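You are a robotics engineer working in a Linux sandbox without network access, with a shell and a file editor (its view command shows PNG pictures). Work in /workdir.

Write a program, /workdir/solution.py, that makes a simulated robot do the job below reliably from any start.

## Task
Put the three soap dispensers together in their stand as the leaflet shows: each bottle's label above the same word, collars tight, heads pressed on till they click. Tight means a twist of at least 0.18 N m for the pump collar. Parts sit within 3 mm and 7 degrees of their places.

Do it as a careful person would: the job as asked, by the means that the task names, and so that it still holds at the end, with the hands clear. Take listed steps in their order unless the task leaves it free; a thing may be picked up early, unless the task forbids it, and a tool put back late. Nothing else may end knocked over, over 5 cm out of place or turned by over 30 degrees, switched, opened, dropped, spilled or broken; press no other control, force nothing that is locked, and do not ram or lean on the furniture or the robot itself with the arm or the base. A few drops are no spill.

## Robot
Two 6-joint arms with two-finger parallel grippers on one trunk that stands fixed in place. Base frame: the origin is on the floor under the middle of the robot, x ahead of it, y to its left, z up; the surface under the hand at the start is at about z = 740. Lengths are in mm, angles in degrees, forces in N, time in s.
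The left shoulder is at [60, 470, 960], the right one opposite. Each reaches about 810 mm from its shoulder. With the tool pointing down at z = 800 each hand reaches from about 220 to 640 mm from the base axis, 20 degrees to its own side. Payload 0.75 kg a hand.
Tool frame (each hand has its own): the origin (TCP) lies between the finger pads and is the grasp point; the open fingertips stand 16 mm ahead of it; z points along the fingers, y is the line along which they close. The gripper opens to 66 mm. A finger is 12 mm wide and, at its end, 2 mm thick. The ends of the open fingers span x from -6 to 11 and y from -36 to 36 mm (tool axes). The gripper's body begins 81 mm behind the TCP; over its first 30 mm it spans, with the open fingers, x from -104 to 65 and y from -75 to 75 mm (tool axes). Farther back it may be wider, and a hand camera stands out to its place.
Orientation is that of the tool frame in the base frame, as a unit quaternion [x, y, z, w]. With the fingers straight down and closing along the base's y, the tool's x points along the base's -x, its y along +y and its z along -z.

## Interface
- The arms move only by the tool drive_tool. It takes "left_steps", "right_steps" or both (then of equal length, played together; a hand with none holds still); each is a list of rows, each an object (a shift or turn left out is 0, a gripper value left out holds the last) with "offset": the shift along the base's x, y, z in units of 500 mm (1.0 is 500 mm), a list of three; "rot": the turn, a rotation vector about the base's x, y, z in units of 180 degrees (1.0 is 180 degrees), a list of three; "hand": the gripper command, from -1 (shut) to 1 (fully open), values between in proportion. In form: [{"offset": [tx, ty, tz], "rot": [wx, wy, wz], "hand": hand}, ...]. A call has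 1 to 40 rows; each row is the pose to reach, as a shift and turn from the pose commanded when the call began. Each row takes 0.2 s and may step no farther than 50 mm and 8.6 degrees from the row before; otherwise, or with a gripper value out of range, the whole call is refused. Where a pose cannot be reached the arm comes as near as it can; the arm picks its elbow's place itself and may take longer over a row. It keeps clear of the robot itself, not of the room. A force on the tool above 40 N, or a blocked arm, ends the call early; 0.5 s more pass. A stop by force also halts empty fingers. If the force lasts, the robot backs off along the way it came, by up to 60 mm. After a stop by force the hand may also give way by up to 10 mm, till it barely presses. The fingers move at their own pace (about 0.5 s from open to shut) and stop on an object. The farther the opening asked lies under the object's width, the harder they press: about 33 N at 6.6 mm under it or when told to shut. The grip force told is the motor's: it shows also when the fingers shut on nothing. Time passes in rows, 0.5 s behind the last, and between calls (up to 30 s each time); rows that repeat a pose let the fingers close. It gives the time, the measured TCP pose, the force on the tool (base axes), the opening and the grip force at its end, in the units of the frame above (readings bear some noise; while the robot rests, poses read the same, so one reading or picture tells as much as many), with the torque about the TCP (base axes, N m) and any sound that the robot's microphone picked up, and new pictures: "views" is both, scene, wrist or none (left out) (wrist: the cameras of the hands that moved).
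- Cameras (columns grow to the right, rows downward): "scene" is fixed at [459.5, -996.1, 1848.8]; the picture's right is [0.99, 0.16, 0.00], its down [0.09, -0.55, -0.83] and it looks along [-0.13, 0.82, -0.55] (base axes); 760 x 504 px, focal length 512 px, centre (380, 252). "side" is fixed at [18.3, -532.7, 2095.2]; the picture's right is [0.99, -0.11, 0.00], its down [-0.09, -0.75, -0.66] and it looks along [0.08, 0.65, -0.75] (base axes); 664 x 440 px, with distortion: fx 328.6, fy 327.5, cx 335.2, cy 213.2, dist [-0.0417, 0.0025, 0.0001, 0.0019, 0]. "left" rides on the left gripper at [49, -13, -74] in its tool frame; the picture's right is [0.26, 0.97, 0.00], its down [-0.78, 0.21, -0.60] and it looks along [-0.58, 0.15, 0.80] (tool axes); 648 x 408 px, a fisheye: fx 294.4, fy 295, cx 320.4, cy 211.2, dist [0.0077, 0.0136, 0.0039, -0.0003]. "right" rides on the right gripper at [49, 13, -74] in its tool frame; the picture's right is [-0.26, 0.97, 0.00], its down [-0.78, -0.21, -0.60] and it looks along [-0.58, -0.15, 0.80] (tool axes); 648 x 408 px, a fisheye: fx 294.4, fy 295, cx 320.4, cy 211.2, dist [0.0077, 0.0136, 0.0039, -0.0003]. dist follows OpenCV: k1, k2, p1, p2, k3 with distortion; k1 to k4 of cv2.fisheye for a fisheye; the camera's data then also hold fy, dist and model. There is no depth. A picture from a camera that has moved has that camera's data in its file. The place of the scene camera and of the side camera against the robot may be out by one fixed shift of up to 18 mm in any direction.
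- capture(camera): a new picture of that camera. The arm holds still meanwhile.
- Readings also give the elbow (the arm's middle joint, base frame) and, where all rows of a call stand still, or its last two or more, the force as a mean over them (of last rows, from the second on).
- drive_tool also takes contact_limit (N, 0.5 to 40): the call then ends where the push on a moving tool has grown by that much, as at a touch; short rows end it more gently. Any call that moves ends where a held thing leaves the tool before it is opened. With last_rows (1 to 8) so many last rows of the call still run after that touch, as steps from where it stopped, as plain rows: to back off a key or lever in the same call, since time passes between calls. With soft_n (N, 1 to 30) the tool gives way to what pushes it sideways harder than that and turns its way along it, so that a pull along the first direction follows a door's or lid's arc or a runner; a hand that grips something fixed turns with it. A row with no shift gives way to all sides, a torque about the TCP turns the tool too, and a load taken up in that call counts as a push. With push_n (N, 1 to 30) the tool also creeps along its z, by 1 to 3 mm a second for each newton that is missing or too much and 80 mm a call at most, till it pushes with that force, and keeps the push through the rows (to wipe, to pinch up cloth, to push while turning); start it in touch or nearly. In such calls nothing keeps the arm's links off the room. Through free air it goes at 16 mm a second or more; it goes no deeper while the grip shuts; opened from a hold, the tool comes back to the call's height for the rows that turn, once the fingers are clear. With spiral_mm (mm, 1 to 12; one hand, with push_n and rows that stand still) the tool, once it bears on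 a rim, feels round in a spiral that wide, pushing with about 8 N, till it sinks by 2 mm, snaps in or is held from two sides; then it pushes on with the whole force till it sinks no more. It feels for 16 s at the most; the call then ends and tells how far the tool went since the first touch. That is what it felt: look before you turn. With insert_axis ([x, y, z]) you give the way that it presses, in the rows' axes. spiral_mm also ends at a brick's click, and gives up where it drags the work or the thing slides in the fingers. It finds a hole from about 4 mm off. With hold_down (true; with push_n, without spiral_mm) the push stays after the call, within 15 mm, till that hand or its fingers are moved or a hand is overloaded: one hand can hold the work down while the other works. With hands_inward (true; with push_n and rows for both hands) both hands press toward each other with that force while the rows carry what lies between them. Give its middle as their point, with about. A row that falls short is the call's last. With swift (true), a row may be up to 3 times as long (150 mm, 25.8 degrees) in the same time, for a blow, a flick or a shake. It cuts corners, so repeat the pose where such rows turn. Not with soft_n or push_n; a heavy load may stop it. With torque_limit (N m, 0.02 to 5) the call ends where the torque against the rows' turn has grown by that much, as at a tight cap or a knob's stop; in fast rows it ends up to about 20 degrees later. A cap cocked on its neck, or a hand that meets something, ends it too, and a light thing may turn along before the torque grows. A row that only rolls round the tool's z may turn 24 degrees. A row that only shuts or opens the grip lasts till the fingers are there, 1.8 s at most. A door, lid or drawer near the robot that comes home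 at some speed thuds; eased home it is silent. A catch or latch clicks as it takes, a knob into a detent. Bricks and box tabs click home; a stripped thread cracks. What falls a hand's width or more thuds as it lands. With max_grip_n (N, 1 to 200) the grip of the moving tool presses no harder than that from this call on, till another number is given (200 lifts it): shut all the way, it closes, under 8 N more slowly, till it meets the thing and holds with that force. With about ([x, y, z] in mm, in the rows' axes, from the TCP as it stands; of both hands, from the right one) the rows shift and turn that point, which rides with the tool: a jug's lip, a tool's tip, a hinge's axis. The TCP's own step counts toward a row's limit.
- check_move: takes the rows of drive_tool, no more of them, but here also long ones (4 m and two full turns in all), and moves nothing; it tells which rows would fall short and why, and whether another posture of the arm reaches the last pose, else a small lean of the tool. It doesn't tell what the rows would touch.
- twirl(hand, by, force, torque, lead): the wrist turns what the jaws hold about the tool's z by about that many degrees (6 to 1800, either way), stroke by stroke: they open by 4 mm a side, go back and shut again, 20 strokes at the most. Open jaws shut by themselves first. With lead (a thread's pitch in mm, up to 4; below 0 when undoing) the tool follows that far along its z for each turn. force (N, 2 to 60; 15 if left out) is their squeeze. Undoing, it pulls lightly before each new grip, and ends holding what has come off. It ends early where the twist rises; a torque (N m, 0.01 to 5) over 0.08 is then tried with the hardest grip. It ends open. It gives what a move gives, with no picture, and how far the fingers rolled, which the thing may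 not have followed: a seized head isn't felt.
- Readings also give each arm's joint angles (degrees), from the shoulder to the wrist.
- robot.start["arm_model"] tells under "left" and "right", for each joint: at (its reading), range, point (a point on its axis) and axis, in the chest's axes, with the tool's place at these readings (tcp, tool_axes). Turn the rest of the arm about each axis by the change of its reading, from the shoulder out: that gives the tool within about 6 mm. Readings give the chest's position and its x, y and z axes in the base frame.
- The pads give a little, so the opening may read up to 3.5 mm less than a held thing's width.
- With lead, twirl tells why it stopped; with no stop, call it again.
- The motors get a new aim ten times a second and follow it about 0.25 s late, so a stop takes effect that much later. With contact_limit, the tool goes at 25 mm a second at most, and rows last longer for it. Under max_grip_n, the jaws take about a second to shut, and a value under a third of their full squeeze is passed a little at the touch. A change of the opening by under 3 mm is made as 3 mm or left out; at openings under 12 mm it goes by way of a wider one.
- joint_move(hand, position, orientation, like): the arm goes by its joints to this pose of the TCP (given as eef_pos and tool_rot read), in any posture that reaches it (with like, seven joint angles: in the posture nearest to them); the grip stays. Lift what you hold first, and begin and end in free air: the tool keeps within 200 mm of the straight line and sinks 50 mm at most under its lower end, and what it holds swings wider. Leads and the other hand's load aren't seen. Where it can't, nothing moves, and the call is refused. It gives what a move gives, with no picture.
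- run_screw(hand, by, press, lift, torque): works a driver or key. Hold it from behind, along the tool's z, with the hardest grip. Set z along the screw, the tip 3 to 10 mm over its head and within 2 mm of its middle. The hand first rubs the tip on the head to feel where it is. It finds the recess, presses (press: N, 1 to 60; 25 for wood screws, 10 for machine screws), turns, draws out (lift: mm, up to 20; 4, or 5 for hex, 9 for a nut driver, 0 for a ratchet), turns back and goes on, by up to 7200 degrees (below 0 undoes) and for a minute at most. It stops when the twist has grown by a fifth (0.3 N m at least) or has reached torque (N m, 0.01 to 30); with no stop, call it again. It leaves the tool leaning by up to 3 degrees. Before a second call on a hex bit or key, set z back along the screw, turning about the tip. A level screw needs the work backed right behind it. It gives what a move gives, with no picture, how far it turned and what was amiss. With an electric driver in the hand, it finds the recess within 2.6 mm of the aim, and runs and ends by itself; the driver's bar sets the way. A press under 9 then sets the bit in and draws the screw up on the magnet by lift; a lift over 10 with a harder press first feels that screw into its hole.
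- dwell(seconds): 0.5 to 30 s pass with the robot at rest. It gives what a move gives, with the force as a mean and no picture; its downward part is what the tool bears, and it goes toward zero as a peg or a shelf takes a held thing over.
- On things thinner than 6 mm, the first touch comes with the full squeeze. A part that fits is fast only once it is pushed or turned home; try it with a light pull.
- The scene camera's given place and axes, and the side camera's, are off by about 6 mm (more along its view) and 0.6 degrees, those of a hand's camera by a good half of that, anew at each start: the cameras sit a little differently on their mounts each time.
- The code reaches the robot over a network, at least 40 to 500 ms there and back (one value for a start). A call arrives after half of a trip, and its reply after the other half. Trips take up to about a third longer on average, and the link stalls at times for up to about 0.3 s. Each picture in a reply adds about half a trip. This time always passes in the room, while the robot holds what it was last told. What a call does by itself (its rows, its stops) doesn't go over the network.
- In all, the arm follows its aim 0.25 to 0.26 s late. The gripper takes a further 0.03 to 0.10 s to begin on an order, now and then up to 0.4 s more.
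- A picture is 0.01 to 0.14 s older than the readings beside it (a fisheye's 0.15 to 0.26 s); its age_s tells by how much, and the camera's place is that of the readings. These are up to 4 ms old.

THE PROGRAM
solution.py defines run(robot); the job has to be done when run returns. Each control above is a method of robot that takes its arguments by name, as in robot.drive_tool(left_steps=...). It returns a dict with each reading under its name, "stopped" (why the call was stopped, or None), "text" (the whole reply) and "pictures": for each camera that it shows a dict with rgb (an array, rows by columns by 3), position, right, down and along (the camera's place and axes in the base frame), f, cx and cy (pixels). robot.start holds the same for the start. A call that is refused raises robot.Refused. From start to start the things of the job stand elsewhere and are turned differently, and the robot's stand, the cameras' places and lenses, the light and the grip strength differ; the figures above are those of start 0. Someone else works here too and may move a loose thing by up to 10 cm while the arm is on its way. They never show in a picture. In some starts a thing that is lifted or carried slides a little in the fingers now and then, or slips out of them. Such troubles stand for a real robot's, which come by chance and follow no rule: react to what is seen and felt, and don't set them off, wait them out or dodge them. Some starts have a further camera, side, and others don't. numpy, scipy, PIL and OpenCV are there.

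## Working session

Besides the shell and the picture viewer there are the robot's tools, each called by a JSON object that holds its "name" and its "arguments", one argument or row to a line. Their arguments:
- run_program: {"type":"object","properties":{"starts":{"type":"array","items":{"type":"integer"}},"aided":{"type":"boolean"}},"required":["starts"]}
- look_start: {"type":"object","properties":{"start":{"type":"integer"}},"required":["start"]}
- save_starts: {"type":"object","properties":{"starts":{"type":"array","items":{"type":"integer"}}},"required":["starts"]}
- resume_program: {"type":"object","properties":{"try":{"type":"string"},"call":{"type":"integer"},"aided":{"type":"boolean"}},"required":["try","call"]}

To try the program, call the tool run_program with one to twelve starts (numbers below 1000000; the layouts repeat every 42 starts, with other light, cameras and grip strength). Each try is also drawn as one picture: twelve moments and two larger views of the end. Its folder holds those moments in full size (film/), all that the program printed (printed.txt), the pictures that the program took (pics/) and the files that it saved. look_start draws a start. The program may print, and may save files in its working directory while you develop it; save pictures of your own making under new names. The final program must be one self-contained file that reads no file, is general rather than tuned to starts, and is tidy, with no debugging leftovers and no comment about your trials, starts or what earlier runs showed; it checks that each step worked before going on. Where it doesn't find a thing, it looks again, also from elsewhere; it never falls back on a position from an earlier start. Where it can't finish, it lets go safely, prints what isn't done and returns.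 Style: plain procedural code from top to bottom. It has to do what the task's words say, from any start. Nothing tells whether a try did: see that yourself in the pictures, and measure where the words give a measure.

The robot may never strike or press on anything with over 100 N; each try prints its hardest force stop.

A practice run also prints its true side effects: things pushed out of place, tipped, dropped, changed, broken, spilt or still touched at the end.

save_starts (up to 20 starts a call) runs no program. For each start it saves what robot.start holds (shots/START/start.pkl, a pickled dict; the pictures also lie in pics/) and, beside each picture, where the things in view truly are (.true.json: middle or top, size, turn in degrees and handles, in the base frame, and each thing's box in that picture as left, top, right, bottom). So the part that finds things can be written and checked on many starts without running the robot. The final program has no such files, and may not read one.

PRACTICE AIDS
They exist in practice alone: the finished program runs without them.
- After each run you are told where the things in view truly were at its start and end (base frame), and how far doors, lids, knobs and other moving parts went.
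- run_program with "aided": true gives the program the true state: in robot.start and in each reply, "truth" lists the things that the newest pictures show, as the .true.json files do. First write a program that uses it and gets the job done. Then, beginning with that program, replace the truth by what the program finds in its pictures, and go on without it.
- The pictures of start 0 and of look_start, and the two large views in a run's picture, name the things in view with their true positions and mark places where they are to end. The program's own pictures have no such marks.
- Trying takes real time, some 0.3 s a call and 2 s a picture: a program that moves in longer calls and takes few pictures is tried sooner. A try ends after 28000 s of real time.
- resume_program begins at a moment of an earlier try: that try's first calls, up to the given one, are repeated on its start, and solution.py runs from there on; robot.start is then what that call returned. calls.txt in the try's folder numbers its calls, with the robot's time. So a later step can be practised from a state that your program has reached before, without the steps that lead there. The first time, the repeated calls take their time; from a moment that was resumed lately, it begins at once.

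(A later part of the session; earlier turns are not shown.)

{"name": "run_program", "arguments": {
  "starts": [1291,1268,1281,1269,1277,1284,1295,1296,1297,1278,1301,1298],
  "aided": true
}}

```text
start 1291: the program ran to its end; ended at 1306 s after 515 calls; force stops 1, the hardest at 40 N; side effects: none; picture: runs/024_start1291/film.png
truly, at the start (base frame, mm): dispenser stand middle [512.0, -76.0, 768.0], turned -179.0 degrees; blue dispenser bottle middle [496.0, 91.0, 805.0], turned 10.0 degrees; neck seal middle [300.0, 9.0, 756.0], turned -65.0 degrees; soap pump middle [545.0, -274.0, 816.0], turned -90.0 degrees; pump spring middle [420.0, -148.0, 760.0], turned -176.0 degrees; green dispenser bottle middle [618.0, 120.0, 805.0], turned 71.0 degrees; neck seal middle [334.0, 127.0, 756.0], turned -16.0 degrees; soap pump middle [545.0, -329.0, 816.0], turned -90.0 degrees; pump spring middle [407.0, 190.0, 760.0], turned -103.0 degrees; orange dispenser bottle middle [581.0, 363.0, 805.0], turned 122.0 degrees; neck seal middle [583.0, 295.0, 756.0], turned -117.0 degrees; soap pump middle [545.0, -384.0, 816.0], turned -90.0 degrees; pump spring middle [293.0, 99.0, 760.0], turned -167.0 degrees; pump collar middle [341.0, 333.0, 761.0], turned 73.0 degrees; pump head middle [352.0, -172.0, 762.0], turned -123.0 degrees; pump collar middle [421.0, -192.0, 761.0], turned -88.0 degrees
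truly, at the end (base frame, mm): dispenser stand middle [324.0, -49.0, 769.0], turned 90.0 degrees; blue dispenser bottle middle [324.0, -139.0, 817.0], turned 90.0 degrees; neck seal middle [323.0, -139.0, 869.0], turned 120.0 degrees; soap pump middle [324.0, 42.0, 854.0], turned -65.0 degrees; pump spring middle [324.0, -139.0, 888.0], turned -81.0 degrees; green dispenser bottle middle [323.0, -49.0, 817.0], turned 92.0 degrees; neck seal middle [324.0, 41.0, 869.0], turned -32.0 degrees; soap pump middle [323.0, -49.0, 854.0], turned -48.0 degrees; pump spring middle [324.0, 41.0, 888.0], turned -122.0 degrees; orange dispenser bottle middle [324.0, 41.0, 817.0], turned 89.0 degrees; soap pump middle [324.0, -140.0, 854.0], turned -60.0 degrees; pump spring middle [324.0, -48.0, 888.0], turned -124.0 degrees; pump collar middle [324.0, 41.0, 871.0], turned 33.0 degrees; pump head middle [335.0, -48.0, 907.0], turned 90.0 degrees; pump collar middle [323.0, -49.0, 871.0], turned -152.0 degrees; pump head middle [335.0, -140.0, 907.0], turned 91.0 degrees
Dispenser 1: done
Dispenser 2: done
Dispenser 3: done

start 1268: the program ran to its end; ended at 1520 s after 577 calls; force stops 0; side effects: none; picture: runs/024_start1268/film.png
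truly, at the start (base frame, mm): dispenser stand middle [595.0, 260.0, 769.0], turned 97.0 degrees; blue dispenser bottle middle [352.0, 490.0, 805.0], turned -64.0 degrees; soap pump middle [548.0, -58.0, 816.0], turned -90.0 degrees; pump spring middle [382.0, 82.0, 760.0], turned -113.0 degrees; green dispenser bottle middle [530.0, 517.0, 805.0], turned -31.0 degrees; soap pump middle [548.0, -113.0, 816.0], turned -90.0 degrees; pump spring middle [587.0, 80.0, 760.0], turned -105.0 degrees; orange dispenser bottle middle [428.0, 495.0, 805.0], turned 13.0 degrees; neck seal middle [426.0, 295.0, 756.0], turned 179.0 degrees; soap pump middle [548.0, -168.0, 816.0], turned -90.0 degrees; pump spring middle [480.0, -177.0, 760.0], turned 161.0 degrees; pump collar middle [542.0, 448.0, 761.0], turned 107.0 degrees; pump head middle [433.0, -4.0, 762.0], turned 27.0 degrees; pump collar middle [393.0, 601.0, 761.0], turned 17.0 degrees; pump head middle [432.0, 72.0, 762.0], turned -32.0 degrees; pump collar middle [312.0, 168.0, 761.0], turned 85.0 degrees
truly, at the end (base frame, mm): dispenser stand middle [323.0, -53.0, 769.0], turned 91.0 degrees; blue dispenser bottle middle [324.0, -143.0, 817.0], turned 89.0 degrees; soap pump middle [323.0, 38.0, 854.0], turned -74.0 degrees; pump spring middle [302.0, 276.0, 760.0], turned -97.0 degrees; green dispenser bottle middle [323.0, -53.0, 817.0], turned 90.0 degrees; soap pump middle [323.0, -53.0, 854.0], turned 22.0 degrees; pump spring middle [587.0, 80.0, 760.0], turned -105.0 degrees; orange dispenser bottle middle [322.0, 38.0, 817.0], turned 90.0 degrees; neck seal middle [323.0, 38.0, 869.0], turned 120.0 degrees; soap pump middle [325.0, -143.0, 854.0], turned -90.0 degrees; pump spring middle [480.0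, -178.0, 760.0], turned 161.0 degrees; pump collar middle [324.0, -54.0, 886.0], turned -39.0 degrees; pump head middle [496.0, -309.0, 750.0], turned 116.0 degrees; pump collar middle [393.0, 601.0, 761.0], turned 17.0 degrees; pump head middle [324.0, 558.0, 762.0], turned 31.0 degrees; pump collar middle [324.0, -143.0, 871.0], turned -62.0 degrees
Dispenser 1: not done: spring, head
Dispenser 2: not done: spring, head, tightening
Dispenser 3: not done: collar, spring, head

start 1281: the program ran to its end; ended at 1301 s after 461 calls; force stops 0; side effects: none; picture: runs/024_start1281/film.png
truly, at the start (base frame, mm): dispenser stand middle [585.0, 99.0, 769.0], turned 102.0 degrees; blue dispenser bottle middle [579.0, 330.0, 805.0], turned 132.0 degrees; neck seal middle [483.0, 369.0, 756.0], turned -95.0 degrees; soap pump middle [560.0, -197.0, 816.0], turned -91.0 degrees; pump spring middle [607.0, -117.0, 760.0], turned 95.0 degrees; green dispenser bottle middle [408.0, 456.0, 805.0], turned 139.0 degrees; neck seal middle [492.0, 445.0, 756.0], turned -151.0 degrees; soap pump middle [560.0, -252.0, 816.0], turned -91.0 degrees; pump spring middle [305.0, 70.0, 760.0], turned 170.0 degrees; orange dispenser bottle middle [559.0, 557.0, 765.0], turned -177.0 degrees; neck seal middle [455.0, 6.0, 756.0], turned -18.0 degrees; soap pump middle [559.0, -307.0, 816.0], turned -91.0 degrees; pump spring middle [420.0, -164.0, 760.0], turned -26.0 degrees; pump collar middle [464.0, 56.0, 761.0], turned 19.0 degrees; pump head middle [348.0, -259.0, 762.0], turned 173.0 degrees; pump collar middle [429.0, -116.0, 761.0], turned -98.0 degrees
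truly, at the end (base frame, mm): dispenser stand middle [334.0, -53.0, 769.0], turned 88.0 degrees; blue dispenser bottle middle [330.0, -143.0, 817.0], turned 89.0 degrees; pump spring middle [330.0, -143.0, 888.0], turned -170.0 degrees; green dispenser bottle middle [334.0, -54.0, 817.0], turned 87.0 degrees; soap pump middle [333.0, -52.0, 854.0], turned -64.0 degrees; pump spring middle [338.0, 37.0, 888.0], turned 115.0 degrees; orange dispenser bottle middle [337.0, 36.0, 817.0], turned 86.0 degrees; soap pump middle [329.0, -143.0, 854.0], turned -59.0 degrees; pump spring middle [333.0, -53.0, 888.0], turned -17.0 degrees; pump collar middle [334.0, -54.0, 871.0], turned 139.0 degrees; pump head middle [341.0, -144.0, 907.0], turned 88.0 degrees; pump collar middle [330.0, -143.0, 871.0], turned -38.0 degrees; pump head middle [350.0, 37.0, 907.0], turned 88.0 degrees; pump collar middle [337.0, 36.0, 871.0], turned 73.0 degrees; pump head middle [345.0, -53.0, 907.0], turned 88.0 degrees; pump holder middle [560.0, -252.0, 794.0], turned -91.0 degrees
Dispenser 1: done
Dispenser 2: done
Dispenser 3: done

start 1269: the program ran to its end; ended at 1208 s after 435 calls; force stops 0; side effects: none; picture: runs/024_start1269/film.png
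truly, at the start (base frame, mm): dispenser stand middle [510.0, 111.0, 769.0], turned -91.0 degrees; blue dispenser bottle middle [588.0, 437.0, 805.0], turned -58.0 degrees; neck seal middle [363.0, 375.0, 756.0], turned 66.0 degrees; soap pump middle [548.0, -124.0, 816.0], turned -91.0 degrees; pump spring middle [393.0, 286.0, 760.0], turned 36.0 degrees; green dispenser bottle middle [571.0, 544.0, 805.0], turned 176.0 degrees; neck seal middle [385.0, 239.0, 756.0], turned 0.0 degrees; soap pump middle [547.0, -179.0, 816.0], turned -91.0 degrees; pump spring middle [360.0, -247.0, 760.0], turned 22.0 degrees; orange dispenser bottle middle [613.0, 255.0, 805.0], turned 46.0 degrees; neck seal middle [329.0, 421.0, 756.0], turned -27.0 degrees; soap pump middle [547.0, -234.0, 816.0], turned -91.0 degrees; pump spring middle [605.0, -40.0, 760.0], turned 132.0 degrees; pump collar middle [409.0, 525.0, 761.0], turned 120.0 degrees; pump head middle [605.0, 49.0, 762.0], turned 137.0 degrees; pump collar middle [439.0, 65.0, 761.0], turned 177.0 degrees
truly, at the end (base frame, mm): dispenser stand middle [337.0, -42.0, 769.0], turned -88.0 degrees; blue dispenser bottle middle [335.0, 49.0, 817.0], turned -90.0 degrees; soap pump middle [335.0, 48.0, 854.0], turned -61.0 degrees; pump spring middle [334.0, 49.0, 888.0], turned 13.0 degrees; green dispenser bottle middle [337.0, -42.0, 817.0], turned -90.0 degrees; neck seal middle [337.0, -42.0, 869.0], turned -89.0 degrees; soap pump middle [338.0, -42.0, 854.0], turned 148.0 degrees; pump spring middle [338.0, -42.0, 888.0], turned 44.0 degrees; orange dispenser bottle middle [340.0, -132.0, 817.0], turned -87.0 degrees; soap pump middle [340.0, -132.0, 854.0], turned -59.0 degrees; pump spring middle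 [339.0, -132.0, 888.0], turned 166.0 degrees; pump collar middle [335.0, 49.0, 871.0], turned 47.0 degrees; pump head middle [323.0, 47.0, 907.0], turned -88.0 degrees; pump collar middle [337.0, -42.0, 871.0], turned 93.0 degrees; pump head middle [328.0, -133.0, 907.0], turned -88.0 degrees; pump collar middle [340.0, -132.0, 871.0], turned 37.0 degrees
Dispenser 1: done
Dispenser 2: done
Dispenser 3: done

start 1277: the program ran to its end; ended at 1518 s after 511 calls; force stops 0; side effects: none; picture: runs/024_start1277/film.png
truly, at the start (base frame, mm): dispenser stand middle [522.0, -24.0, 769.0], turned 95.0 degrees; blue dispenser bottle middle [396.0, 343.0, 805.0], turned -162.0 degrees; neck seal middle [423.0, 263.0, 756.0], turned -94.0 degrees; soap pump middle [507.0, -278.0, 816.0], turned -89.0 degrees; pump spring middle [337.0, 91.0, 760.0], turned -8.0 degrees; green dispenser bottle middle [612.0, 185.0, 794.0], turned 180.0 degrees; neck seal middle [343.0, 174.0, 756.0], turned -135.0 degrees; soap pump middle [508.0, -333.0, 816.0], turned -89.0 degrees; pump spring middle [312.0, -410.0, 760.0], turned 124.0 degrees; orange dispenser bottle middle [374.0, -135.0, 805.0], turned 145.0 degrees; neck seal middle [292.0, 211.0, 756.0], turned -173.0 degrees; soap pump middle [509.0, -388.0, 816.0], turned -89.0 degrees; pump spring middle [375.0, 79.0, 760.0], turned 13.0 degrees; pump collar middle [504.0, 406.0, 757.0], turned 143.0 degrees; pump head middle [317.0, -266.0, 762.0], turned 151.0 degrees; pump collar middle [437.0, 0.0, 761.0], turned 37.0 degrees
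truly, at the end (base frame, mm): dispenser stand middle [306.0, -51.0, 769.0], turned 89.0 degrees; blue dispenser bottle middle [304.0, -141.0, 817.0], turned 90.0 degrees; soap pump middle [307.0, -51.0, 854.0], turned -47.0 degrees; pump spring middle [307.0, -51.0, 888.0], turned -24.0 degrees; green dispenser bottle middle [306.0, -51.0, 817.0], turned 87.0 degrees; soap pump middle [308.0, 39.0, 854.0], turned -39.0 degrees; orange dispenser bottle middle [308.0, 39.0, 817.0], turned 88.0 degrees; pump spring middle [309.0, 39.0, 888.0], turned 10.0 degrees; pump collar middle [304.0, -141.0, 871.0], turned -40.0 degrees; pump head middle [316.0, -141.0, 907.0], turned 89.0 degrees; pump collar middle [306.0, -51.0, 871.0], turned 6.0 degrees; pump collar middle [308.0, 39.0, 871.0], turned -46.0 degrees; pump head middle [318.0, -51.0, 907.0], turned 89.0 degrees; pump holder middle [508.0, -333.0, 794.0], turned -89.0 degrees
Dispenser 1: done
Dispenser 2: done
Dispenser 3: done

start 1284: the program ran to its end; ended at 1368 s after 498 calls; force stops 0; side effects: none; picture: runs/024_start1284/film.png
truly, at the start (base frame, mm): dispenser stand middle [476.0, 330.0, 769.0], turned -84.0 degrees; blue dispenser bottle middle [612.0, 440.0, 805.0], turned -28.0 degrees; neck seal middle [502.0, 568.0, 756.0], turned -58.0 degrees; soap pump middle [543.0, 27.0, 816.0], turned -90.0 degrees; pump spring middle [652.0, 265.0, 748.0], turned 20.0 degrees; green dispenser bottle middle [584.0, 659.0, 805.0], turned 22.0 degrees; neck seal middle [387.0, 412.0, 756.0], turned 21.0 degrees; soap pump middle [543.0, -28.0, 816.0], turned -90.0 degrees; pump spring middle [464.0, 15.0, 760.0], turned -34.0 degrees; orange dispenser bottle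 middle [318.0, 532.0, 805.0], turned 128.0 degrees; neck seal middle [295.0, 468.0, 756.0], turned 120.0 degrees; soap pump middle [543.0, -83.0, 816.0], turned -90.0 degrees; pump collar middle [306.0, 258.0, 761.0], turned 100.0 degrees; pump head middle [376.0, 101.0, 762.0], turned 133.0 degrees; pump collar middle [322.0, 166.0, 761.0], turned 79.0 degrees; pump head middle [655.0, -112.0, 750.0], turned 10.0 degrees
truly, at the end (base frame, mm): dispenser stand middle [318.0, -45.0, 769.0], turned -89.0 degrees; blue dispenser bottle middle [317.0, 45.0, 817.0], turned -88.0 degrees; soap pump middle [320.0, -136.0, 854.0], turned -131.0 degrees; pump spring middle [319.0, -46.0, 888.0], turned -19.0 degrees; green dispenser bottle middle [318.0, -45.0, 817.0], turned -91.0 degrees; orange dispenser bottle middle [319.0, -135.0, 817.0], turned -90.0 degrees; soap pump middle [318.0, -46.0, 854.0], turned -65.0 degrees; pump spring middle [320.0, -135.0, 888.0], turned 114.0 degrees; pump collar middle [317.0, 45.0, 871.0], turned 77.0 degrees; pump head middle [306.0, 44.0, 907.0], turned -90.0 degrees; pump collar middle [318.0, -45.0, 871.0], turned 94.0 degrees; pump head middle [308.0, -136.0, 907.0], turned -89.0 degrees; pump collar middle [319.0, -135.0, 871.0], turned -179.0 degrees; pump head middle [307.0, -46.0, 907.0], turned -89.0 degrees; dispenser board middle [444.0, 262.0, 746.0], turned -90.0 degrees
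Dispenser 1: done
Dispenser 2: done
Dispenser 3: done

start 1295: the program ran to its end; ended at 1413 s after 486 calls; force stops 0; side effects: none; picture: runs/024_start1295/film.png
truly, at the start (base frame, mm): dispenser stand middle [521.0, 149.0, 769.0], turned -92.0 degrees; blue dispenser bottle middle [617.0, 267.0, 805.0], turned 125.0 degrees; neck seal middle [390.0, 474.0, 756.0], turned 70.0 degrees; soap pump middle [552.0, -87.0, 816.0], turned -92.0 degrees; pump spring middle [341.0, 413.0, 760.0], turned 154.0 degrees; green dispenser bottle middle [517.0, 664.0, 765.0], turned 129.0 degrees; neck seal middle [327.0, 163.0, 756.0], turned -78.0 degrees; soap pump middle [550.0, -142.0, 816.0], turned -92.0 degrees; pump spring middle [561.0, 306.0, 760.0], turned -1.0 degrees; orange dispenser bottle middle [470.0, 579.0, 805.0], turned -81.0 degrees; neck seal middle [642.0, 370.0, 756.0], turned -165.0 degrees; soap pump middle [548.0, -197.0, 816.0], turned -92.0 degrees; pump collar middle [417.0, 366.0, 761.0], turned 2.0 degrees; pump head middle [316.0, -99.0, 762.0], turned -124.0 degrees; pump collar middle [339.0, 293.0, 761.0], turned 9.0 degrees; pump head middle [475.0, -14.0, 762.0], turned -99.0 degrees
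truly, at the end (base frame, mm): dispenser stand middle [326.0, -50.0, 769.0], turned -92.0 degrees; blue dispenser bottle middle [328.0, 40.0, 817.0], turned -93.0 degrees; soap pump middle [326.0, -51.0, 854.0], turned -62.0 degrees; green dispenser bottle middle [326.0, -51.0, 817.0], turned -90.0 degrees; soap pump middle [328.0, 38.0, 854.0], turned -62.0 degrees; pump spring middle [325.0, -50.0, 888.0], turned -45.0 degrees; orange dispenser bottle middle [323.0, -140.0, 817.0], turned -93.0 degrees; soap pump middle [323.0, -141.0, 854.0], turned -22.0 degrees; pump spring middle [323.0, -141.0, 888.0], turned 137.0 degrees; pump collar middle [323.0, -140.0, 871.0], turned 137.0 degrees; pump head middle [312.0, -140.0, 907.0], turned -91.0 degrees; pump collar middle [328.0, 40.0, 871.0], turned -32.0 degrees; pump head middle [314.0, -50.0, 907.0], turned -92.0 degrees; pump collar middle [326.0, -51.0, 871.0], turned -173.0 degrees; pump head middle [316.0, 39.0, 907.0], turned -91.0 degrees
Dispenser 1: done
Dispenser 2: done
Dispenser 3: done

start 1296: the program ran to its end; ended at 1215 s after 443 calls; force stops 0; side effects: none; picture: runs/024_start1296/film.png
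truly, at the start (base frame, mm): dispenser stand middle [509.0, 68.0, 769.0], turned -89.0 degrees; blue dispenser bottle middle [664.0, 174.0, 795.0], turned 0.0 degrees; neck seal middle [353.0, 462.0, 756.0], turned 84.0 degrees; soap pump middle [554.0, -166.0, 816.0], turned -89.0 degrees; pump spring middle [464.0, 289.0, 760.0], turned -158.0 degrees; green dispenser bottle middle [512.0, 354.0, 805.0], turned -54.0 degrees; neck seal middle [370.0, 112.0, 756.0], turned -68.0 degrees; soap pump middle [555.0, -221.0, 816.0], turned -89.0 degrees; pump spring middle [603.0, 66.0, 760.0], turned 74.0 degrees; orange dispenser bottle middle [547.0, 468.0, 805.0], turned 102.0 degrees; neck seal middle [322.0, 317.0, 756.0], turned 122.0 degrees; soap pump middle [556.0, -276.0, 816.0], turned -89.0 degrees; pump spring middle [624.0, -121.0, 760.0], turned -86.0 degrees; pump collar middle [315.0, -29.0, 761.0], turned -137.0 degrees; pump head middle [413.0, -274.0, 762.0], turned -47.0 degrees; pump collar middle [390.0, 201.0, 761.0], turned 116.0 degrees
truly, at the end (base frame, mm): dispenser stand middle [333.0, -41.0, 769.0], turned -87.0 degrees; blue dispenser bottle middle [328.0, 49.0, 817.0], turned -88.0 degrees; soap pump middle [328.0, 49.0, 854.0], turned -63.0 degrees; pump spring middle [328.0, 49.0, 888.0], turned 177.0 degrees; green dispenser bottle middle [333.0, -41.0, 817.0], turned -85.0 degrees; soap pump middle [337.0, -131.0, 854.0], turned -79.0 degrees; pump spring middle [333.0, -40.0, 888.0], turned 48.0 degrees; orange dispenser bottle middle [338.0, -131.0, 817.0], turned -87.0 degrees; soap pump middle [333.0, -40.0, 854.0], turned -42.0 degrees; pump spring middle [337.0, -132.0, 888.0], turned 99.0 degrees; pump collar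 middle [328.0, 49.0, 871.0], turned -146.0 degrees; pump head middle [321.0, -41.0, 907.0], turned -88.0 degrees; pump collar middle [333.0, -41.0, 871.0], turned 74.0 degrees; pump head middle [326.0, -131.0, 907.0], turned -87.0 degrees; pump collar middle [338.0, -131.0, 871.0], turned 153.0 degrees; pump head middle [317.0, 48.0, 907.0], turned -86.0 degrees
Dispenser 1: done
Dispenser 2: done
Dispenser 3: done

start 1297: the program ran to its end; ended at 2126 s after 540 calls; force stops 0; side effects: none; picture: runs/024_start1297/film.png
truly, at the start (base frame, mm): dispenser stand middle [514.0, -67.0, 769.0], turned -89.0 degrees; blue dispenser bottle middle [604.0, 187.0, 805.0], turned 66.0 degrees; neck seal middle [409.0, -35.0, 756.0], turned 119.0 degrees; soap pump middle [557.0, -302.0, 816.0], turned -89.0 degrees; pump spring middle [643.0, -110.0, 748.0], turned -55.0 degrees; green dispenser bottle middle [585.0, 350.0, 805.0], turned 78.0 degrees; neck seal middle [487.0, 351.0, 756.0], turned -130.0 degrees; soap pump middle [558.0, -357.0, 816.0], turned -89.0 degrees; pump spring middle [325.0, 16.0, 760.0], turned 175.0 degrees; orange dispenser bottle middle [516.0, 145.0, 805.0], turned -167.0 degrees; neck seal middle [604.0, 268.0, 756.0], turned 4.0 degrees; soap pump middle [558.0, -412.0, 816.0], turned -89.0 degrees; pump spring middle [295.0, 77.0, 760.0], turned -8.0 degrees; pump collar middle [435.0, 318.0, 761.0], turned -70.0 degrees; pump head middle [653.0, -318.0, 749.0], turned 61.0 degrees; pump collar middle [419.0, -222.0, 761.0], turned 142.0 degrees
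truly, at the end (base frame, mm): dispenser stand middle [334.0, -51.0, 769.0], turned -93.0 degrees; blue dispenser bottle middle [338.0, 39.0, 817.0], turned -93.0 degrees; soap pump middle [329.0, -142.0, 854.0], turned -55.0 degrees; pump spring middle [330.0, -141.0, 888.0], turned -146.0 degrees; green dispenser bottle middle [334.0, -51.0, 817.0], turned -93.0 degrees; soap pump middle [339.0, 39.0, 854.0], turned -41.0 degrees; pump spring middle [340.0, 39.0, 888.0], turned 176.0 degrees; orange dispenser bottle middle [330.0, -141.0, 817.0], turned -91.0 degrees; soap pump middle [335.0, -51.0, 854.0], turned -44.0 degrees; pump spring middle [335.0, -52.0, 888.0], turned -35.0 degrees; pump collar middle [338.0, 39.0, 871.0], turned -117.0 degrees; pump head middle [651.0, -319.0, 749.0], turned 65.0 degrees; pump collar middle [330.0, -141.0, 871.0], turned 144.0 degrees; pump head middle [318.0, -141.0, 907.0], turned -93.0 degrees; pump collar middle [334.0, -51.0, 871.0], turned -68.0 degrees; pump head middle [324.0, -51.0, 907.0], turned -92.0 degrees
Dispenser 1: not done: head
Dispenser 2: done
Dispenser 3: done

start 1278: the program ran to its end; ended at 1667 s after 650 calls; force stops 0; side effects: none; picture: runs/024_start1278/film.png
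truly, at the start (base frame, mm): dispenser stand middle [520.0, 178.0, 769.0], turned -91.0 degrees; blue dispenser bottle middle [400.0, 534.0, 805.0], turned -91.0 degrees; neck seal middle [453.0, 617.0, 756.0], turned -24.0 degrees; soap pump middle [557.0, -58.0, 816.0], turned -91.0 degrees; pump spring middle [425.0, 123.0, 760.0], turned 17.0 degrees; green dispenser bottle middle [356.0, 441.0, 805.0], turned -22.0 degrees; neck seal middle [598.0, 250.0, 756.0], turned -159.0 degrees; soap pump middle [556.0, -113.0, 816.0], turned -91.0 degrees; pump spring middle [296.0, 13.0, 760.0], turned 176.0 degrees; orange dispenser bottle middle [407.0, 239.0, 805.0], turned -19.0 degrees; neck seal middle [421.0, 74.0, 756.0], turned 128.0 degrees; soap pump middle [555.0, -168.0, 816.0], turned -91.0 degrees; pump spring middle [394.0, -207.0, 760.0], turned -139.0 degrees; pump collar middle [322.0, 322.0, 761.0], turned -110.0 degrees; pump head middle [653.0, 169.0, 749.0], turned 107.0 degrees; pump collar middle [626.0, 420.0, 761.0], turned 123.0 degrees
truly, at the end (base frame, mm): dispenser stand middle [335.0, -46.0, 769.0], turned -90.0 degrees; blue dispenser bottle middle [335.0, 45.0, 817.0], turned -90.0 degrees; neck seal middle [336.0, -135.0, 869.0], turned 150.0 degrees; soap pump middle [335.0, 44.0, 854.0], turned -76.0 degrees; green dispenser bottle middle [335.0, -46.0, 817.0], turned -91.0 degrees; soap pump middle [336.0, -134.0, 854.0], turned -169.0 degrees; orange dispenser bottle middle [335.0, -135.0, 817.0], turned -90.0 degrees; neck seal middle [334.0, 44.0, 869.0], turned 113.0 degrees; soap pump middle [336.0, -46.0, 854.0], turned -46.0 degrees; pump spring middle [421.0, -240.0, 760.0], turned -144.0 degrees; pump collar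 middle [322.0, 321.0, 761.0], turned -110.0 degrees; pump head middle [653.0, 169.0, 749.0], turned 107.0 degrees; pump collar middle [335.0, -46.0, 871.0], turned 48.0 degrees; pump head middle [468.0, -324.0, 750.0], turned -155.0 degrees; pump collar middle [336.0, -133.0, 886.0], turned 118.0 degrees; pump head middle [488.0, 500.0, 762.0], turned -90.0 degrees
Dispenser 1: not done: collar, spring, head
Dispenser 2: not done: spring, head
Dispenser 3: not done: spring, head, tightening

start 1301: the program ran to its end; ended at 1075 s after 424 calls; force stops 0; side effects: none; picture: runs/024_start1301/film.png
truly, at the start (base frame, mm): dispenser stand middle [474.0, 91.0, 769.0], turned -92.0 degrees; blue dispenser bottle middle [498.0, 601.0, 765.0], turned -17.0 degrees; neck seal middle [535.0, 313.0, 756.0], turned 166.0 degrees; soap pump middle [505.0, -145.0, 816.0], turned -92.0 degrees; pump spring middle [573.0, 166.0, 760.0], turned 36.0 degrees; green dispenser bottle middle [333.0, 360.0, 805.0], turned 129.0 degrees; neck seal middle [451.0, 357.0, 756.0], turned -86.0 degrees; soap pump middle [503.0, -200.0, 816.0], turned -92.0 degrees; pump spring middle [458.0, 276.0, 760.0], turned 33.0 degrees; orange dispenser bottle middle [293.0, 106.0, 805.0], turned 135.0 degrees; neck seal middle [584.0, 250.0, 756.0], turned -45.0 degrees; soap pump middle [501.0, -255.0, 816.0], turned -92.0 degrees; pump spring middle [304.0, -287.0, 760.0], turned -140.0 degrees; pump collar middle [566.0, 63.0, 761.0], turned 83.0 degrees; pump head middle [391.0, -12.0, 762.0], turned -77.0 degrees; pump collar middle [495.0, 407.0, 761.0], turned 28.0 degrees
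truly, at the end (base frame, mm): dispenser stand middle [297.0, -49.0, 769.0], turned -92.0 degrees; blue dispenser bottle middle [299.0, 41.0, 817.0], turned -93.0 degrees; soap pump middle [300.0, 42.0, 854.0], turned -90.0 degrees; pump spring middle [296.0, -49.0, 888.0], turned -9.0 degrees; green dispenser bottle middle [297.0, -49.0, 817.0], turned -90.0 degrees; soap pump middle [294.0, -138.0, 854.0], turned -67.0 degrees; orange dispenser bottle middle [294.0, -139.0, 817.0], turned -93.0 degrees; soap pump middle [297.0, -49.0, 854.0], turned -60.0 degrees; pump spring middle [294.0, -138.0, 888.0], turned -119.0 degrees; pump collar middle [294.0, -139.0, 871.0], turned 80.0 degrees; pump head middle [288.0, 42.0, 907.0], turned -92.0 degrees; pump collar middle [297.0, -49.0, 871.0], turned -30.0 degrees; pump head middle [286.0, -49.0, 907.0], turned -92.0 degrees; pump collar middle [299.0, 41.0, 871.0], turned -71.0 degrees; pump head middle [283.0, -138.0, 907.0], turned -92.0 degrees; pump holder middle [503.0, -201.0, 794.0], turned -92.0 degrees
Dispenser 1: done
Dispenser 2: done
Dispenser 3: done

start 1298: the program ran to its end; ended at 865 s after 205 calls; force stops 0; side effects: none; picture: runs/024_start1298/film.png
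truly, at the start (base frame, mm): dispenser stand middle [515.0, -20.0, 769.0], turned -90.0 degrees; blue dispenser bottle middle [626.0, 155.0, 805.0], turned -163.0 degrees; neck seal middle [564.0, 324.0, 756.0], turned -106.0 degrees; soap pump middle [555.0, -255.0, 816.0], turned -90.0 degrees; pump spring middle [479.0, 247.0, 760.0], turned -99.0 degrees; green dispenser bottle middle [508.0, 416.0, 805.0], turned 43.0 degrees; neck seal middle [311.0, 36.0, 756.0], turned 53.0 degrees; soap pump middle [555.0, -310.0, 816.0], turned -90.0 degrees; pump spring middle [447.0, -116.0, 760.0], turned -62.0 degrees; orange dispenser bottle middle [622.0, -45.0, 805.0], turned -84.0 degrees; neck seal middle [310.0, -61.0, 756.0], turned -166.0 degrees; soap pump middle [555.0, -365.0, 816.0], turned -90.0 degrees; pump spring middle [367.0, -6.0, 760.0], turned -128.0 degrees; pump collar middle [298.0, 131.0, 761.0], turned -96.0 degrees; pump head middle [373.0, -65.0, 762.0], turned -27.0 degrees; pump collar middle [307.0, 291.0, 761.0], turned -148.0 degrees
truly, at the end (base frame, mm): dispenser stand middle [331.0, -48.0, 769.0], turned -93.0 degrees; blue dispenser bottle middle [335.0, 43.0, 817.0], turned -93.0 degrees; neck seal middle [564.0, 324.0, 756.0], turned -106.0 degrees; soap pump middle [555.0, -255.0, 816.0], turned -90.0 degrees; pump spring middle [479.0, 247.0, 760.0], turned -99.0 degrees; green dispenser bottle middle [340.0, -53.0, 839.0], turned -89.0 degrees; neck seal middle [311.0, 211.0, 756.0], turned 68.0 degrees; soap pump middle [555.0, -310.0, 816.0], turned -90.0 degrees; pump spring middle [431.0, -307.0, 760.0], turned -31.0 degrees; orange dispenser bottle middle [325.0, -138.0, 817.0], turned -93.0 degrees; neck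 seal middle [391.0, -252.0, 756.0], turned 164.0 degrees; soap pump middle [555.0, -365.0, 816.0], turned -90.0 degrees; pump spring middle [323.0, -267.0, 760.0], turned -152.0 degrees; pump collar middle [391.0, 224.0, 761.0], turned -80.0 degrees; pump head middle [421.0, -397.0, 762.0], turned -60.0 degrees; pump collar middle [307.0, 291.0, 761.0], turned -148.0 degrees
Dispenser 1: not done: seal, pump, collar, spring, head
Dispenser 2: not done: bottle, seal, pump, collar, spring, head
Dispenser 3: not done: seal, pump, collar, spring, head
```

```bash
cd /workdir; for d in runs/024*; do echo "== $d"; grep -E "##" $d/dev.txt | grep -v Dispenser | cut -c1-120 | head -12; done
```

```text
== runs/024_start1268
15 113s ## Trying again, as the seal is no longer where it was.
279 825s ## Trying again, as a move ended early: stopped in row 6 (left hand): the held thing left the tool; the command
282 830s ## Trying again, as the collar has left the hand.
323 923s ## Trying again, as the collar sits askew.
343 963s ## Trying again, as the collar sits askew.
358 1000s ## Trying again, as the collar sits askew.
456 1233s ## Trying again, as the collar has not come tight.
486 1298s ## Trying again, as the collar has not come tight.
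508 1345s ## Trying again, as the collar has not come tight.
573 1504s ## Trying again, as the collar has not come tight.
== runs/024_start1269
31 146s ## Trying again, as the head is no longer where it was.
71 261s ## Trying again, as the bottle does not show between the fingers as it should.
== runs/024_start1277
== runs/024_start1278
35 194s ## Trying again, as a move ended early: stopped in row 16 (left hand): the held thing left the tool; the command
38 198s ## Trying again, as the collar has left the hand.
242 734s ## Trying again, as the collar does not go onto its seat.
286 822s ## Trying again, as the collar does not go onto its seat.
328 920s ## Trying again, as the collar sits askew.
389 1060s ## Trying again, as the collar sits askew.
403 1094s ## Trying again, as the collar sits askew.
453 1170s ## Trying again, as the collar does not go onto its seat.
549 1412s ## Trying again, as the collar has not come tight.
646 1650s ## Trying again, as the collar has not come tight.
== runs/024_start1281
== runs/024_start1284
383 963s ## Trying again, as the head is no longer where it was.
== runs/024_start1291
== runs/024_start1295
== runs/024_start1296
319 853s ## Trying again, as the spring is no longer where it was.
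== runs/024_start1297
113 438s ## Trying again, as the seal is no longer where it was.
378 1088s ## Trying again, as a move ended early: stopped in row 3 (right hand): the held thing left the tool; the comma
381 1094s ## Trying again, as the head has left the hand.
484 1684s ## Trying again, as the head did not come between the fingers.
== runs/024_start1298
102 384s ## Trying again, as a move ended early: stopped in row 28 (left hand): the held thing left the tool; the comman
105 388s ## Trying again, as the bottle has left the hand.
120 436s ## Trying again, as the bottle is out of reach.
== runs/024_start1301
```

```bash
cd /workdir; n=$(grep -n "FIT collar" runs/024_start1268/dev.txt | sed -n 2p | cut -d: -f1); sed -n "$((n-36)),$((n+62))p" runs/024_start1268/dev.txt | cut -c1-165
```

```text
221 689s     inspect pump d [0.8 1.1 0.9] [-0.5  1.   0. ] s0.67/162 ('T', [324, -143], -74.0, 0, [802.0, 907.0])
221 689s FIT collar [334.4 347.4 753. ] yaw 60 tilt 0 ('T', [542, 448], 107.0, 0, [752.0, 770.0]) s0.59 pocket 0 left cost 60 grip -90/-35 cpu 77
227 706s     grip 33.1 True
229 716s     look_at_load collar d [0.  0.  0.3] [ 0.  0. -0.] s0.58/107 ('T', [542, 448], 107.0, 0, [752.0, 770.0])
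229 716s     look_at_seat pump d [-1.3 -0.9  0.1] [0. 0. 0.] s0.52/133 ('T', [324, -143], -74.0, 0, [802.0, 907.0])
230 718s     carry 924 [1.9 0.7 1. ]
235 725s     carry 898 [ 0.8  0.6 -0.1]
238 729s     carry 887 [-0.  -0.2  0.6]
239 731s     carry 873 [-0.7 -0.8 -1. ]
241 734s     inspect collar d [-0.3 -0.4 -3.3] [0.  0.2 0. ] s0.68/112 ('T', [542, 448], 107.0, 0, [752.0, 770.0])
241 734s     inspect collar d [ 0.2 -0.3 -3.5] [ 0.  -1.5  0. ] s0.69/116 ('T', [542, 448], 107.0, 0, [752.0, 770.0])
241 734s TIGHTEN collar [ 318.  -141.4  868.7] yaw -134 tilt 0 ('T', [542, 448], 107.0, 0, [752.0, 770.0]) s0.66
244 749s     look_at_collar collar d [ 1.6  1.9 -0.5] [0. 0. 0.] s0.63/133 ('T', [542, 448], 107.0, 0, [752.0, 770.0])
244 749s     look_at_collar collar d [ 1.8  2.  -0.7] [ 0.  -0.7  0. ] s0.63/133 ('T', [542, 448], 107.0, 0, [752.0, 770.0])
247 755s     grip 33.1 True
248 758s     turn 231 twist 0.02 33.1 [-1.4 -0.7  1.9] 
248 758s     grip 33.1 True
253 768s     grip 33.1 True
254 771s     turn 463 twist 0.10 33.1 [-1.6  0.3  2.7] 
254 771s     grip 33.1 True
260 782s     grip 32.4 True
261 785s     turn 689 twist 0.01 32.4 [-3.3 -1.1 -0.2] 
261 785s     grip 32.4 True
266 793s     grip 32.9 True
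267 795s     turn 695 twist -0.00 32.9 [ 0.4  1.8 -1.7] 
268 801s   ! ['stopped in row 21 (right hand): the torque grew by the amount asked; the commanded pose is now the measured one']
268 801s     turn 733 twist 0.01 32.9 [ 1.5  0.8 -1.5] STOP
268 801s     grip 32.9 True
269 802s     turn 733 twist 0.18 32.9 [ 1.4  0.7 -1.4] 
269 802s     grip 32.9 True
270 803s     turn 735 twist 0.22 32.9 [ 1.2  0.4 -1.4] 
270 803s     grip 32.9 True
271 804s     turn 737 twist 0.19 32.9 [ 1.8  0.8 -1.3] 
271 804s     grip 32.9 True
274 809s     look_at_collar collar d [ 0.4 -0.6 -0.3] [0. 0. 0.] s0.66/123 ('T', [542, 448], 107.0, 0, [752.0, 770.0])
274 809s     look_at_collar collar d [ 0.7 -0.5 -0.4] [ 0.4 -0.7 -0. ] s0.66/123 ('T', [542, 448], 107.0, 0, [752.0, 770.0])
274 809s FIT collar [531.8 451.1 753.4] yaw 13 tilt 0 ('T', [542, 448], 107.0, 0, [752.0, 770.0]) s0.71 pocket 1 left cost 19 grip -15/12 cpu 79
278 823s     grip 32.6 True
279 825s   ! ['stopped in row 6 (left hand): the held thing left the tool; the commanded pose is now the measured one']
279 825s ## Trying again, as a move ended early: stopped in row 6 (left hand): the held thing left the tool; the commanded pose is now the measured one.
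279 825s PUT BACK left
282 830s ## Trying again, as the collar has left the hand.
282 830s LOOK AGAIN [array([532.53, 452.76, 912.45])]
285 844s looked [532.53 452.76 752.87] [('left', 276), ('left', 278), ('left', 277)]
285 844s pose [530.  507.5] ['collar'] 2 collar [531.3 505.5 771. ] yaw -168 tilt 180 merit 0.75 score 0.65
285 844s pose [495.  332.5] ['collar'] 2 collar [487.9 332.7 754.5] yaw 0 tilt 0 merit 0.15 score 0.12
285 844s pose [282.5 307.5] ['collar'] 2 - merit 0.00 score 0.00
285 844s pose [460. 420.] ['collar'] 2 - merit 0.00 score 0.00
285 844s pose [532.5 512.5] ['collar'] 2 collar [531.7 505.1 752.6] yaw 0 tilt 0 merit 0.58 score 0.55
285 844s searched 20 cpu 82
285 844s FIT collar [531.7 505.1 752.6] yaw 0 tilt 0 ('T', [542, 502], -102.0, 180, [752.0, 770.0]) s0.55 pocket 1 left cost 19 grip -0/12 cpu 82
289 860s     grip 32.4 True
290 867s     look_at_load collar d [-0.4  0.7 -0.4] [0.7 0.5 0.2] s0.49/122 ('T', [328, -61], -164.0, 179, [920.0, 938.0])
290 867s     look_at_load collar d [-0.4  0.8 -0.5] [ 1.4  0.1 -0.4] s0.49/121 ('T', [328, -61], -164.0, 179, [920.0, 938.0])
290 867s     look_at_load collar d [-0.3  0.8 -0.6] [ 1.5 -0.  -0.5] s0.49/121 ('T', [328, -61], -164.0, 179, [920.0, 938.0])
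290 867s     look_at_seat pump d [-1.5 -0.8 -0.3] [0. 0. 0.] s0.63/151 ('T', [323, -53], -59.0, 0, [802.0, 907.0])
291 868s     carry 923 [ 0.7 -0.1 -1.3]
292 870s     carry 897 [ 1.  -0.1 -0.7]
293 872s     carry 886 [-0.4 -0.1 -1.3]
294 873s     carry 872 [ 0.7 -1.5  6.1]
295 875s     carry 897 [ 1.3 -3.6  1.7]
296 876s     look_at_load collar d [-0. -0.  0.] [0.2 0.1 0.2] s0.50/123 ('T', [324, -56], -164.0, 179, [898.0, 916.0])
296 876s     look_at_load collar d [-0.1  0.   0.1] [0.2 0.  0.2] s0.50/122 ('T', [324, -56], -164.0, 179, [898.0, 916.0])
296 876s     look_at_load collar d [ 0.  0. -0.] [ 0.3 -0.   0.4] s0.49/122 ('T', [324, -56], -164.0, 179, [898.0, 916.0])
299 880s     carry 897 [-0.8  0.5 -1. ]
301 883s     carry 886 [-0.   0.1 -0.7]
302 884s     carry 872 [ 0.7 -1.8  5.7]
303 886s     carry 897 [-0.5 -0.  -0.6]
304 887s     look_at_load collar d [-0.1  0.2 -0.2] [0.9 0.8 0.6] s0.51/122 ('T', [323, -53], -164.0, 179, [895.0, 914.0])
304 887s     look_at_load collar d [-0.1  0.3 -0.1] [1.3 1.2 0.6] s0.51/121 ('T', [323, -53], -164.0, 179, [895.0, 914.0])
304 887s     look_at_load collar d [ 0.4  0.  -0.7] [ 1.9 -0.6  0.8] s0.51/121 ('T', [323, -53], -164.0, 179, [895.0, 914.0])
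305 889s     carry 897 [ 0.   0.5 -1.3]
307 891s     carry 886 [-0.5 -0.   1.3]
308 893s     carry 872 [ 0.6 -1.1  5.7]
309 894s     carry 897 [ 0.  -0.6  0.5]
310 896s     look_at_load collar d [ 0.1 -0.1 -0.2] [ 0.3  0.  -0. ] s0.51/121 ('T', [322, -52], -165.0, 179, [897.0, 915.0])
310 896s     look_at_load collar d [ 0.   0.1 -0. ] [ 0.8 -0.1 -0.6] s0.51/122 ('T', [322, -52], -165.0, 179, [897.0, 915.0])
310 896s     look_at_load collar d [-0.   0.  -0.1] [0.8 0.2 2.2] s0.51/121 ('T', [322, -52], -165.0, 179, [897.0, 915.0])
313 900s     carry 897 [-0.   1.4 -1.7]
317 904s     carry 886 [-0.5 -0.4  1.7]
318 906s     carry 872 [ 0.1 -1.6  5.1]
320 910s     inspect collar d [ 1.4 -1.3  6. ] [ 0.3 -0.   0.1] s0.54/135 ('T', [324, -53], -165.0, 180, [877.0, 895.0])
320 910s     inspect collar d [ 2.4 -1.8 -0.5] [13.8  3.2  1.5] s0.52/128 ('T', [324, -53], -165.0, 180, [877.0, 895.0])
323 923s looked [316.11 -50.69 887.73] [('left', 158), ('right', 162)]
323 923s     inspect collar d [ 0.8 -0.3  8.5] [ 0.5  0.9 -0.1] s0.56/436 ('T', [324, -53], -165.0, 180, [877.0, 895.0])
323 923s     inspect collar d [ 0.9 -0.5  8.8] [-0.   0.4 -0. ] s0.56/438 ('T', [324, -53], -165.0, 180, [877.0, 895.0])
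323 923s ## Trying again, as the collar sits askew.
323 923s FIT collar [317.1 -51.2 879.4] yaw -59 tilt 0 ('T', [324, -53], -165.0, 180, [877.0, 895.0]) s0.57 pocket 1 right cost 0 grip 105/0 cpu 87
326 932s     grip 32.9 True
327 934s    trim right [ 0.  -1.8 -6.2] 3
327 934s     look_at_load collar d [ 0.5  0.3 -0.3] [-0.2  0.3  0.8] s0.40/130 ('T', [336, -41], -165.0, 179, [914.0, 933.0])
327 934s     look_at_load collar d [ 0.8  0.3 -5.2] [-9.4  8.4 -0.3] s0.45/130 ('T', [336, -41], -165.0, 179, [914.0, 933.0])
327 934s     look_at_load collar d [ 3.1  2.9 -8.6] [ 12.5 -15.   -2.2] s0.60/98 ('T', [336, -41], -165.0, 179, [914.0, 933.0])
327 934s     look_at_seat pump d [ 2.3 -0.8 -0.1] [0. 0. 0.] s0.70/160 ('T', [324, -54], -54.0, 0, [802.0, 907.0])
328 937s     carry 923 [ 0.8 -0.6 -0.4]
333 944s     carry 897 [0.8 0.2 3.4]
338 950s     carry 886 [ 0.3 -1.1 -0.6]
339 952s     carry 872 [1.5 1.  1.4]
341 955s     inspect collar d [-1.2 -1.7 -4.8] [-7.8 -1.1 -0.1] s0.60/125 ('T', [323, -54], -163.0, 180, [877.0, 895.0])
```

```bash
cd /workdir; n=$(grep -n "has left the hand" runs/024_start1278/dev.txt | head -1 | cut -d: -f1); sed -n "$((n-6)),$((n+14))p" runs/024_start1278/dev.txt | cut -c1-165; grep -E "(FIT|RELAY) collar|pick collar|anew" runs/024_start1278/dev.txt | cut -c1-165; echo; n=$(grep -n "has left the hand" runs/024_start1298/dev.txt | head -1 | cut -d: -f1); sed -n "$((n-7)),$((n+34))p" runs/024_start1298/dev.txt | cut -c1-165; tail -8 runs/024_start1298/dev.txt | cut -c1-165
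```

```text
29 177s     carry 754 [-0.4  0.   0.7]
31 181s RELAY collar [324.3 223.9 753.3] yaw -12 tilt 0 ('T', [322, 322], -110.0, 0, [752.0, 770.0]) s0.66 left cost 0 grip -30/0 to [498. 500. 752.] lean 0 cpu 54
34 189s     grip 32.2 True
35 194s   ! ['stopped in row 16 (left hand): the held thing left the tool; the commanded pose is now the measured one']
35 194s ## Trying again, as a move ended early: stopped in row 16 (left hand): the held thing left the tool; the commanded pose is now the measured one.
35 194s PUT BACK left
38 198s ## Trying again, as the collar has left the hand.
38 198s LOOK AGAIN [array([496.83, 484.84, 900.67])]
42 217s looked [496.83 484.84 751.79] [('left', 273), ('left', 275), ('left', 275)]
42 217s pose [590. 290.] ['collar'] 2 - merit 0.00 score 0.00
42 217s pose [317.5 410. ] ['collar'] 2 collar [307.8 416.8 772.4] yaw 172 tilt 180 merit 0.36 score 0.26
42 217s pose [657.5 317.5] ['collar'] 2 - merit 0.00 score 0.00
42 217s pose [302.5 387.5] ['collar'] 2 collar [313.5 395.2 753.1] yaw 0 tilt 0 merit 0.29 score 0.20
42 217s pose [640. 295.] ['collar'] 2 - merit 0.00 score 0.00
42 217s pose [302.5 465. ] ['collar'] 2 collar [300.8 440.9 766.7] yaw 157 tilt 180 merit 0.31 score 0.19
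42 217s pose [322.5 372.5] ['collar'] 2 collar [320.3 376.6 753.1] yaw 0 tilt 0 merit 0.21 score 0.16
42 217s pose [495. 445.] ['collar'] 2 collar [471.9 423.7 766.7] yaw 171 tilt 180 merit 0.48 score 0.42
42 217s pose [287.5 500. ] ['collar'] 2 collar [293.6 480.2 754. ] yaw 24 tilt 0 merit 0.26 score 0.21
42 217s pose [287.5 537.5] ['collar'] 2 collar [290.3 529.4 752.3] yaw 0 tilt 0 merit 0.20 score 0.18
42 217s pose [487.5 445. ] ['collar'] 2 - merit 0.00 score 0.00
42 217s pose [270.  547.5] ['collar'] 2 collar [272.8 553.5 737.3] yaw 0 tilt 0 merit 0.24 score 0.22
31 181s RELAY collar [324.3 223.9 753.3] yaw -12 tilt 0 ('T', [322, 322], -110.0, 0, [752.0, 770.0]) s0.66 left cost 0 grip -30/0 to [498. 500. 752.] lean 0 cpu 54
43 230s     anew yaw 69 -> 69 s0.66
49 249s     anew yaw -180 -> 180 s0.64
204 662s FIT collar [466.6 415.3 752.4] yaw 0 tilt 0 ('T', [626, 420], 123.0, 0, [752.0, 770.0]) s0.55 pocket 2 left cost 59 grip -0/-35 cpu 88
248 753s FIT collar [465.7 415.1 751.7] yaw 0 tilt 0 ('T', [626, 420], 123.0, 0, [752.0, 770.0]) s0.67 pocket 2 left cost 63 grip 105/35 cpu 92
291 838s FIT collar [466.4 415.7 752.7] yaw 0 tilt 0 ('T', [626, 420], 123.0, 0, [752.0, 770.0]) s0.48 pocket 2 left cost 67 grip -0/-35 cpu 96
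328 920s FIT collar [621.3 420.5 752.8] yaw 18 tilt 0 ('T', [626, 420], 123.0, 0, [752.0, 770.0]) s0.69 pocket 1 left cost 19 grip -15/12 cpu 102
376 1031s FIT collar [ 331.8 -136.3  878.7] yaw 105 tilt 0 ('T', [335, -46], 47.0, 0, [862.0, 880.0]) s0.65 pocket 2 right cost 0 grip -60/0 cpu 105
389 1060s FIT collar [ 332.5 -136.4  877.8] yaw 105 tilt 0 ('T', [335, -46], 47.0, 0, [862.0, 880.0]) s0.65 pocket 2 right cost 0 grip -60/0 cpu 108
403 1094s FIT collar [ 333.3 -136.6  877.7] yaw 105 tilt 0 ('T', [335, -46], 47.0, 0, [862.0, 880.0]) s0.62 pocket 2 right cost 0 grip -60/0 cpu 111

97 364s     label green [ 1.14  0.   -1.04 -2.59]
97 364s     label orange [ 3.87 -1.35  0.   -0.16]
97 364s FIT bottleg [504.9 414.4 755.8] yaw -46 tilt 0 ('T', [508, 416], 43.0, 0, [752.0, 859.0]) s0.64 pocket 1 left cost 23 grip 90/12 cpu 88
101 378s     grip 49.0 True
102 384s   ! ['stopped in row 28 (left hand): the held thing left the tool; the commanded pose is now the measured one']
102 384s ## Trying again, as a move ended early: stopped in row 28 (left hand): the held thing left the tool; the commanded pose is now the measured one.
102 384s PUT BACK left
105 388s ## Trying again, as the bottle has left the hand.
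105 388s LOOK AGAIN [array([323.55, -71.89, 920.78])]
109 404s looked [323.55 -71.89 754.93] [('left', 285), ('right', 286), ('right', 288)]
109 404s pose [257.5 -10. ] ['bottle'] 1 bottle [295.4 -22.9 755.9] yaw 12 tilt 0 merit 0.61 score 0.44
109 404s pose [257.5 -10. ] ['bottle'] 4 bottle [295.4 -22.9 755.9] yaw 12 tilt 0 merit 0.61 score 0.44
111 413s looked [295.45 -22.93 809.44] [('right', 217), ('right', 219)]
111 413s pose [295.45 -22.93] ['bottle'] 1 bottle [315.3 -47.6 753.8] yaw 52 tilt 0 merit 0.29 score 0.23
111 413s pose [295.45 -22.93] ['bottle'] 4 bottle [336.  -55.3 864.3] yaw -178 tilt 179 merit 0.42 score 0.45
111 413s searched 20 cpu 92
111 413s     label orange [ 3.87 -1.35  0.   -0.16]
111 413s FIT bottleo [ 442.4 -155.9  755.1] yaw 120 tilt 0 ('T', [446, -154], -151.0, 0, [752.0, 859.0]) s0.63 pocket 2 right cost 1 grip -90/0 cpu 93
114 423s     grip 49.0 True
115 427s     look_at_load bottle d [ 0.3  0.5 -0.2] [-0.  -0.1 -0.1] s0.64/177 ('T', [329, -112], -93.0, 1, [801.0, 908.0])
115 427s     look_at_seat stand d [-0.6  1.3  1.2] [ 0.   0.  -0.1] s0.55/59 ('T', [331, -48], -93.0, 0, [752.0, 786.0])
116 429s     carry 805 [ 0.2 -0.4 -1.3]
117 430s     carry 793 [ 0.4 -0.   0. ]
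118 433s     carry 769 [-0.  -0.9 -0.1]
120 436s     inspect bottle d [-0.2 -0.6  0.2] [ 0.4 -0.6 -0. ] s0.68/171 ('T', [325, -138], -93.0, 0, [764.0, 871.0])
120 436s     inspect bottle d [-0.2 -0.6  0.2] [ 0.5 -0.7  0. ] s0.68/170 ('T', [325, -138], -93.0, 0, [764.0, 871.0])
120 436s ## Trying again, as the bottle is out of reach.
120 436s LOOK AGAIN [array([336.84, -54.88, 810.76])]
123 449s looked [336.84 -54.88 754.93] [('right', 288), ('right', 327), ('right', 327)]
123 449s searched 19 cpu 94
123 449s LOOK AGAIN []
135 512s searched 19 cpu 98
135 512s LOOK AGAIN []
148 579s searched 19 cpu 102
148 579s LOOK AGAIN []
161 646s searched 19 cpu 106
161 646s LOOK AGAIN []
166 668s    trim right [ 0.5 -0.1 -9.6] 8
174 713s searched 19 cpu 109
174 713s LOOK AGAIN []
187 779s searched 19 cpu 112
187 779s LOOK AGAIN []
187 779s searched 19 cpu 112
187 779s LOOK AGAIN []
200 845s searched 19 cpu 115
202 854s ## Dispenser 1: not done: seal, pump, collar, spring, head
202 854s ## Dispenser 2: not done: bottle, seal, pump, collar, spring, head
202 854s ## Dispenser 3: not done: seal, pump, collar, spring, head
203 859s looked [330.49  -4.11 865.22] [('right', 287)]
204 861s looked [325.59 -93.98 865.22] [('right', 287)]
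```

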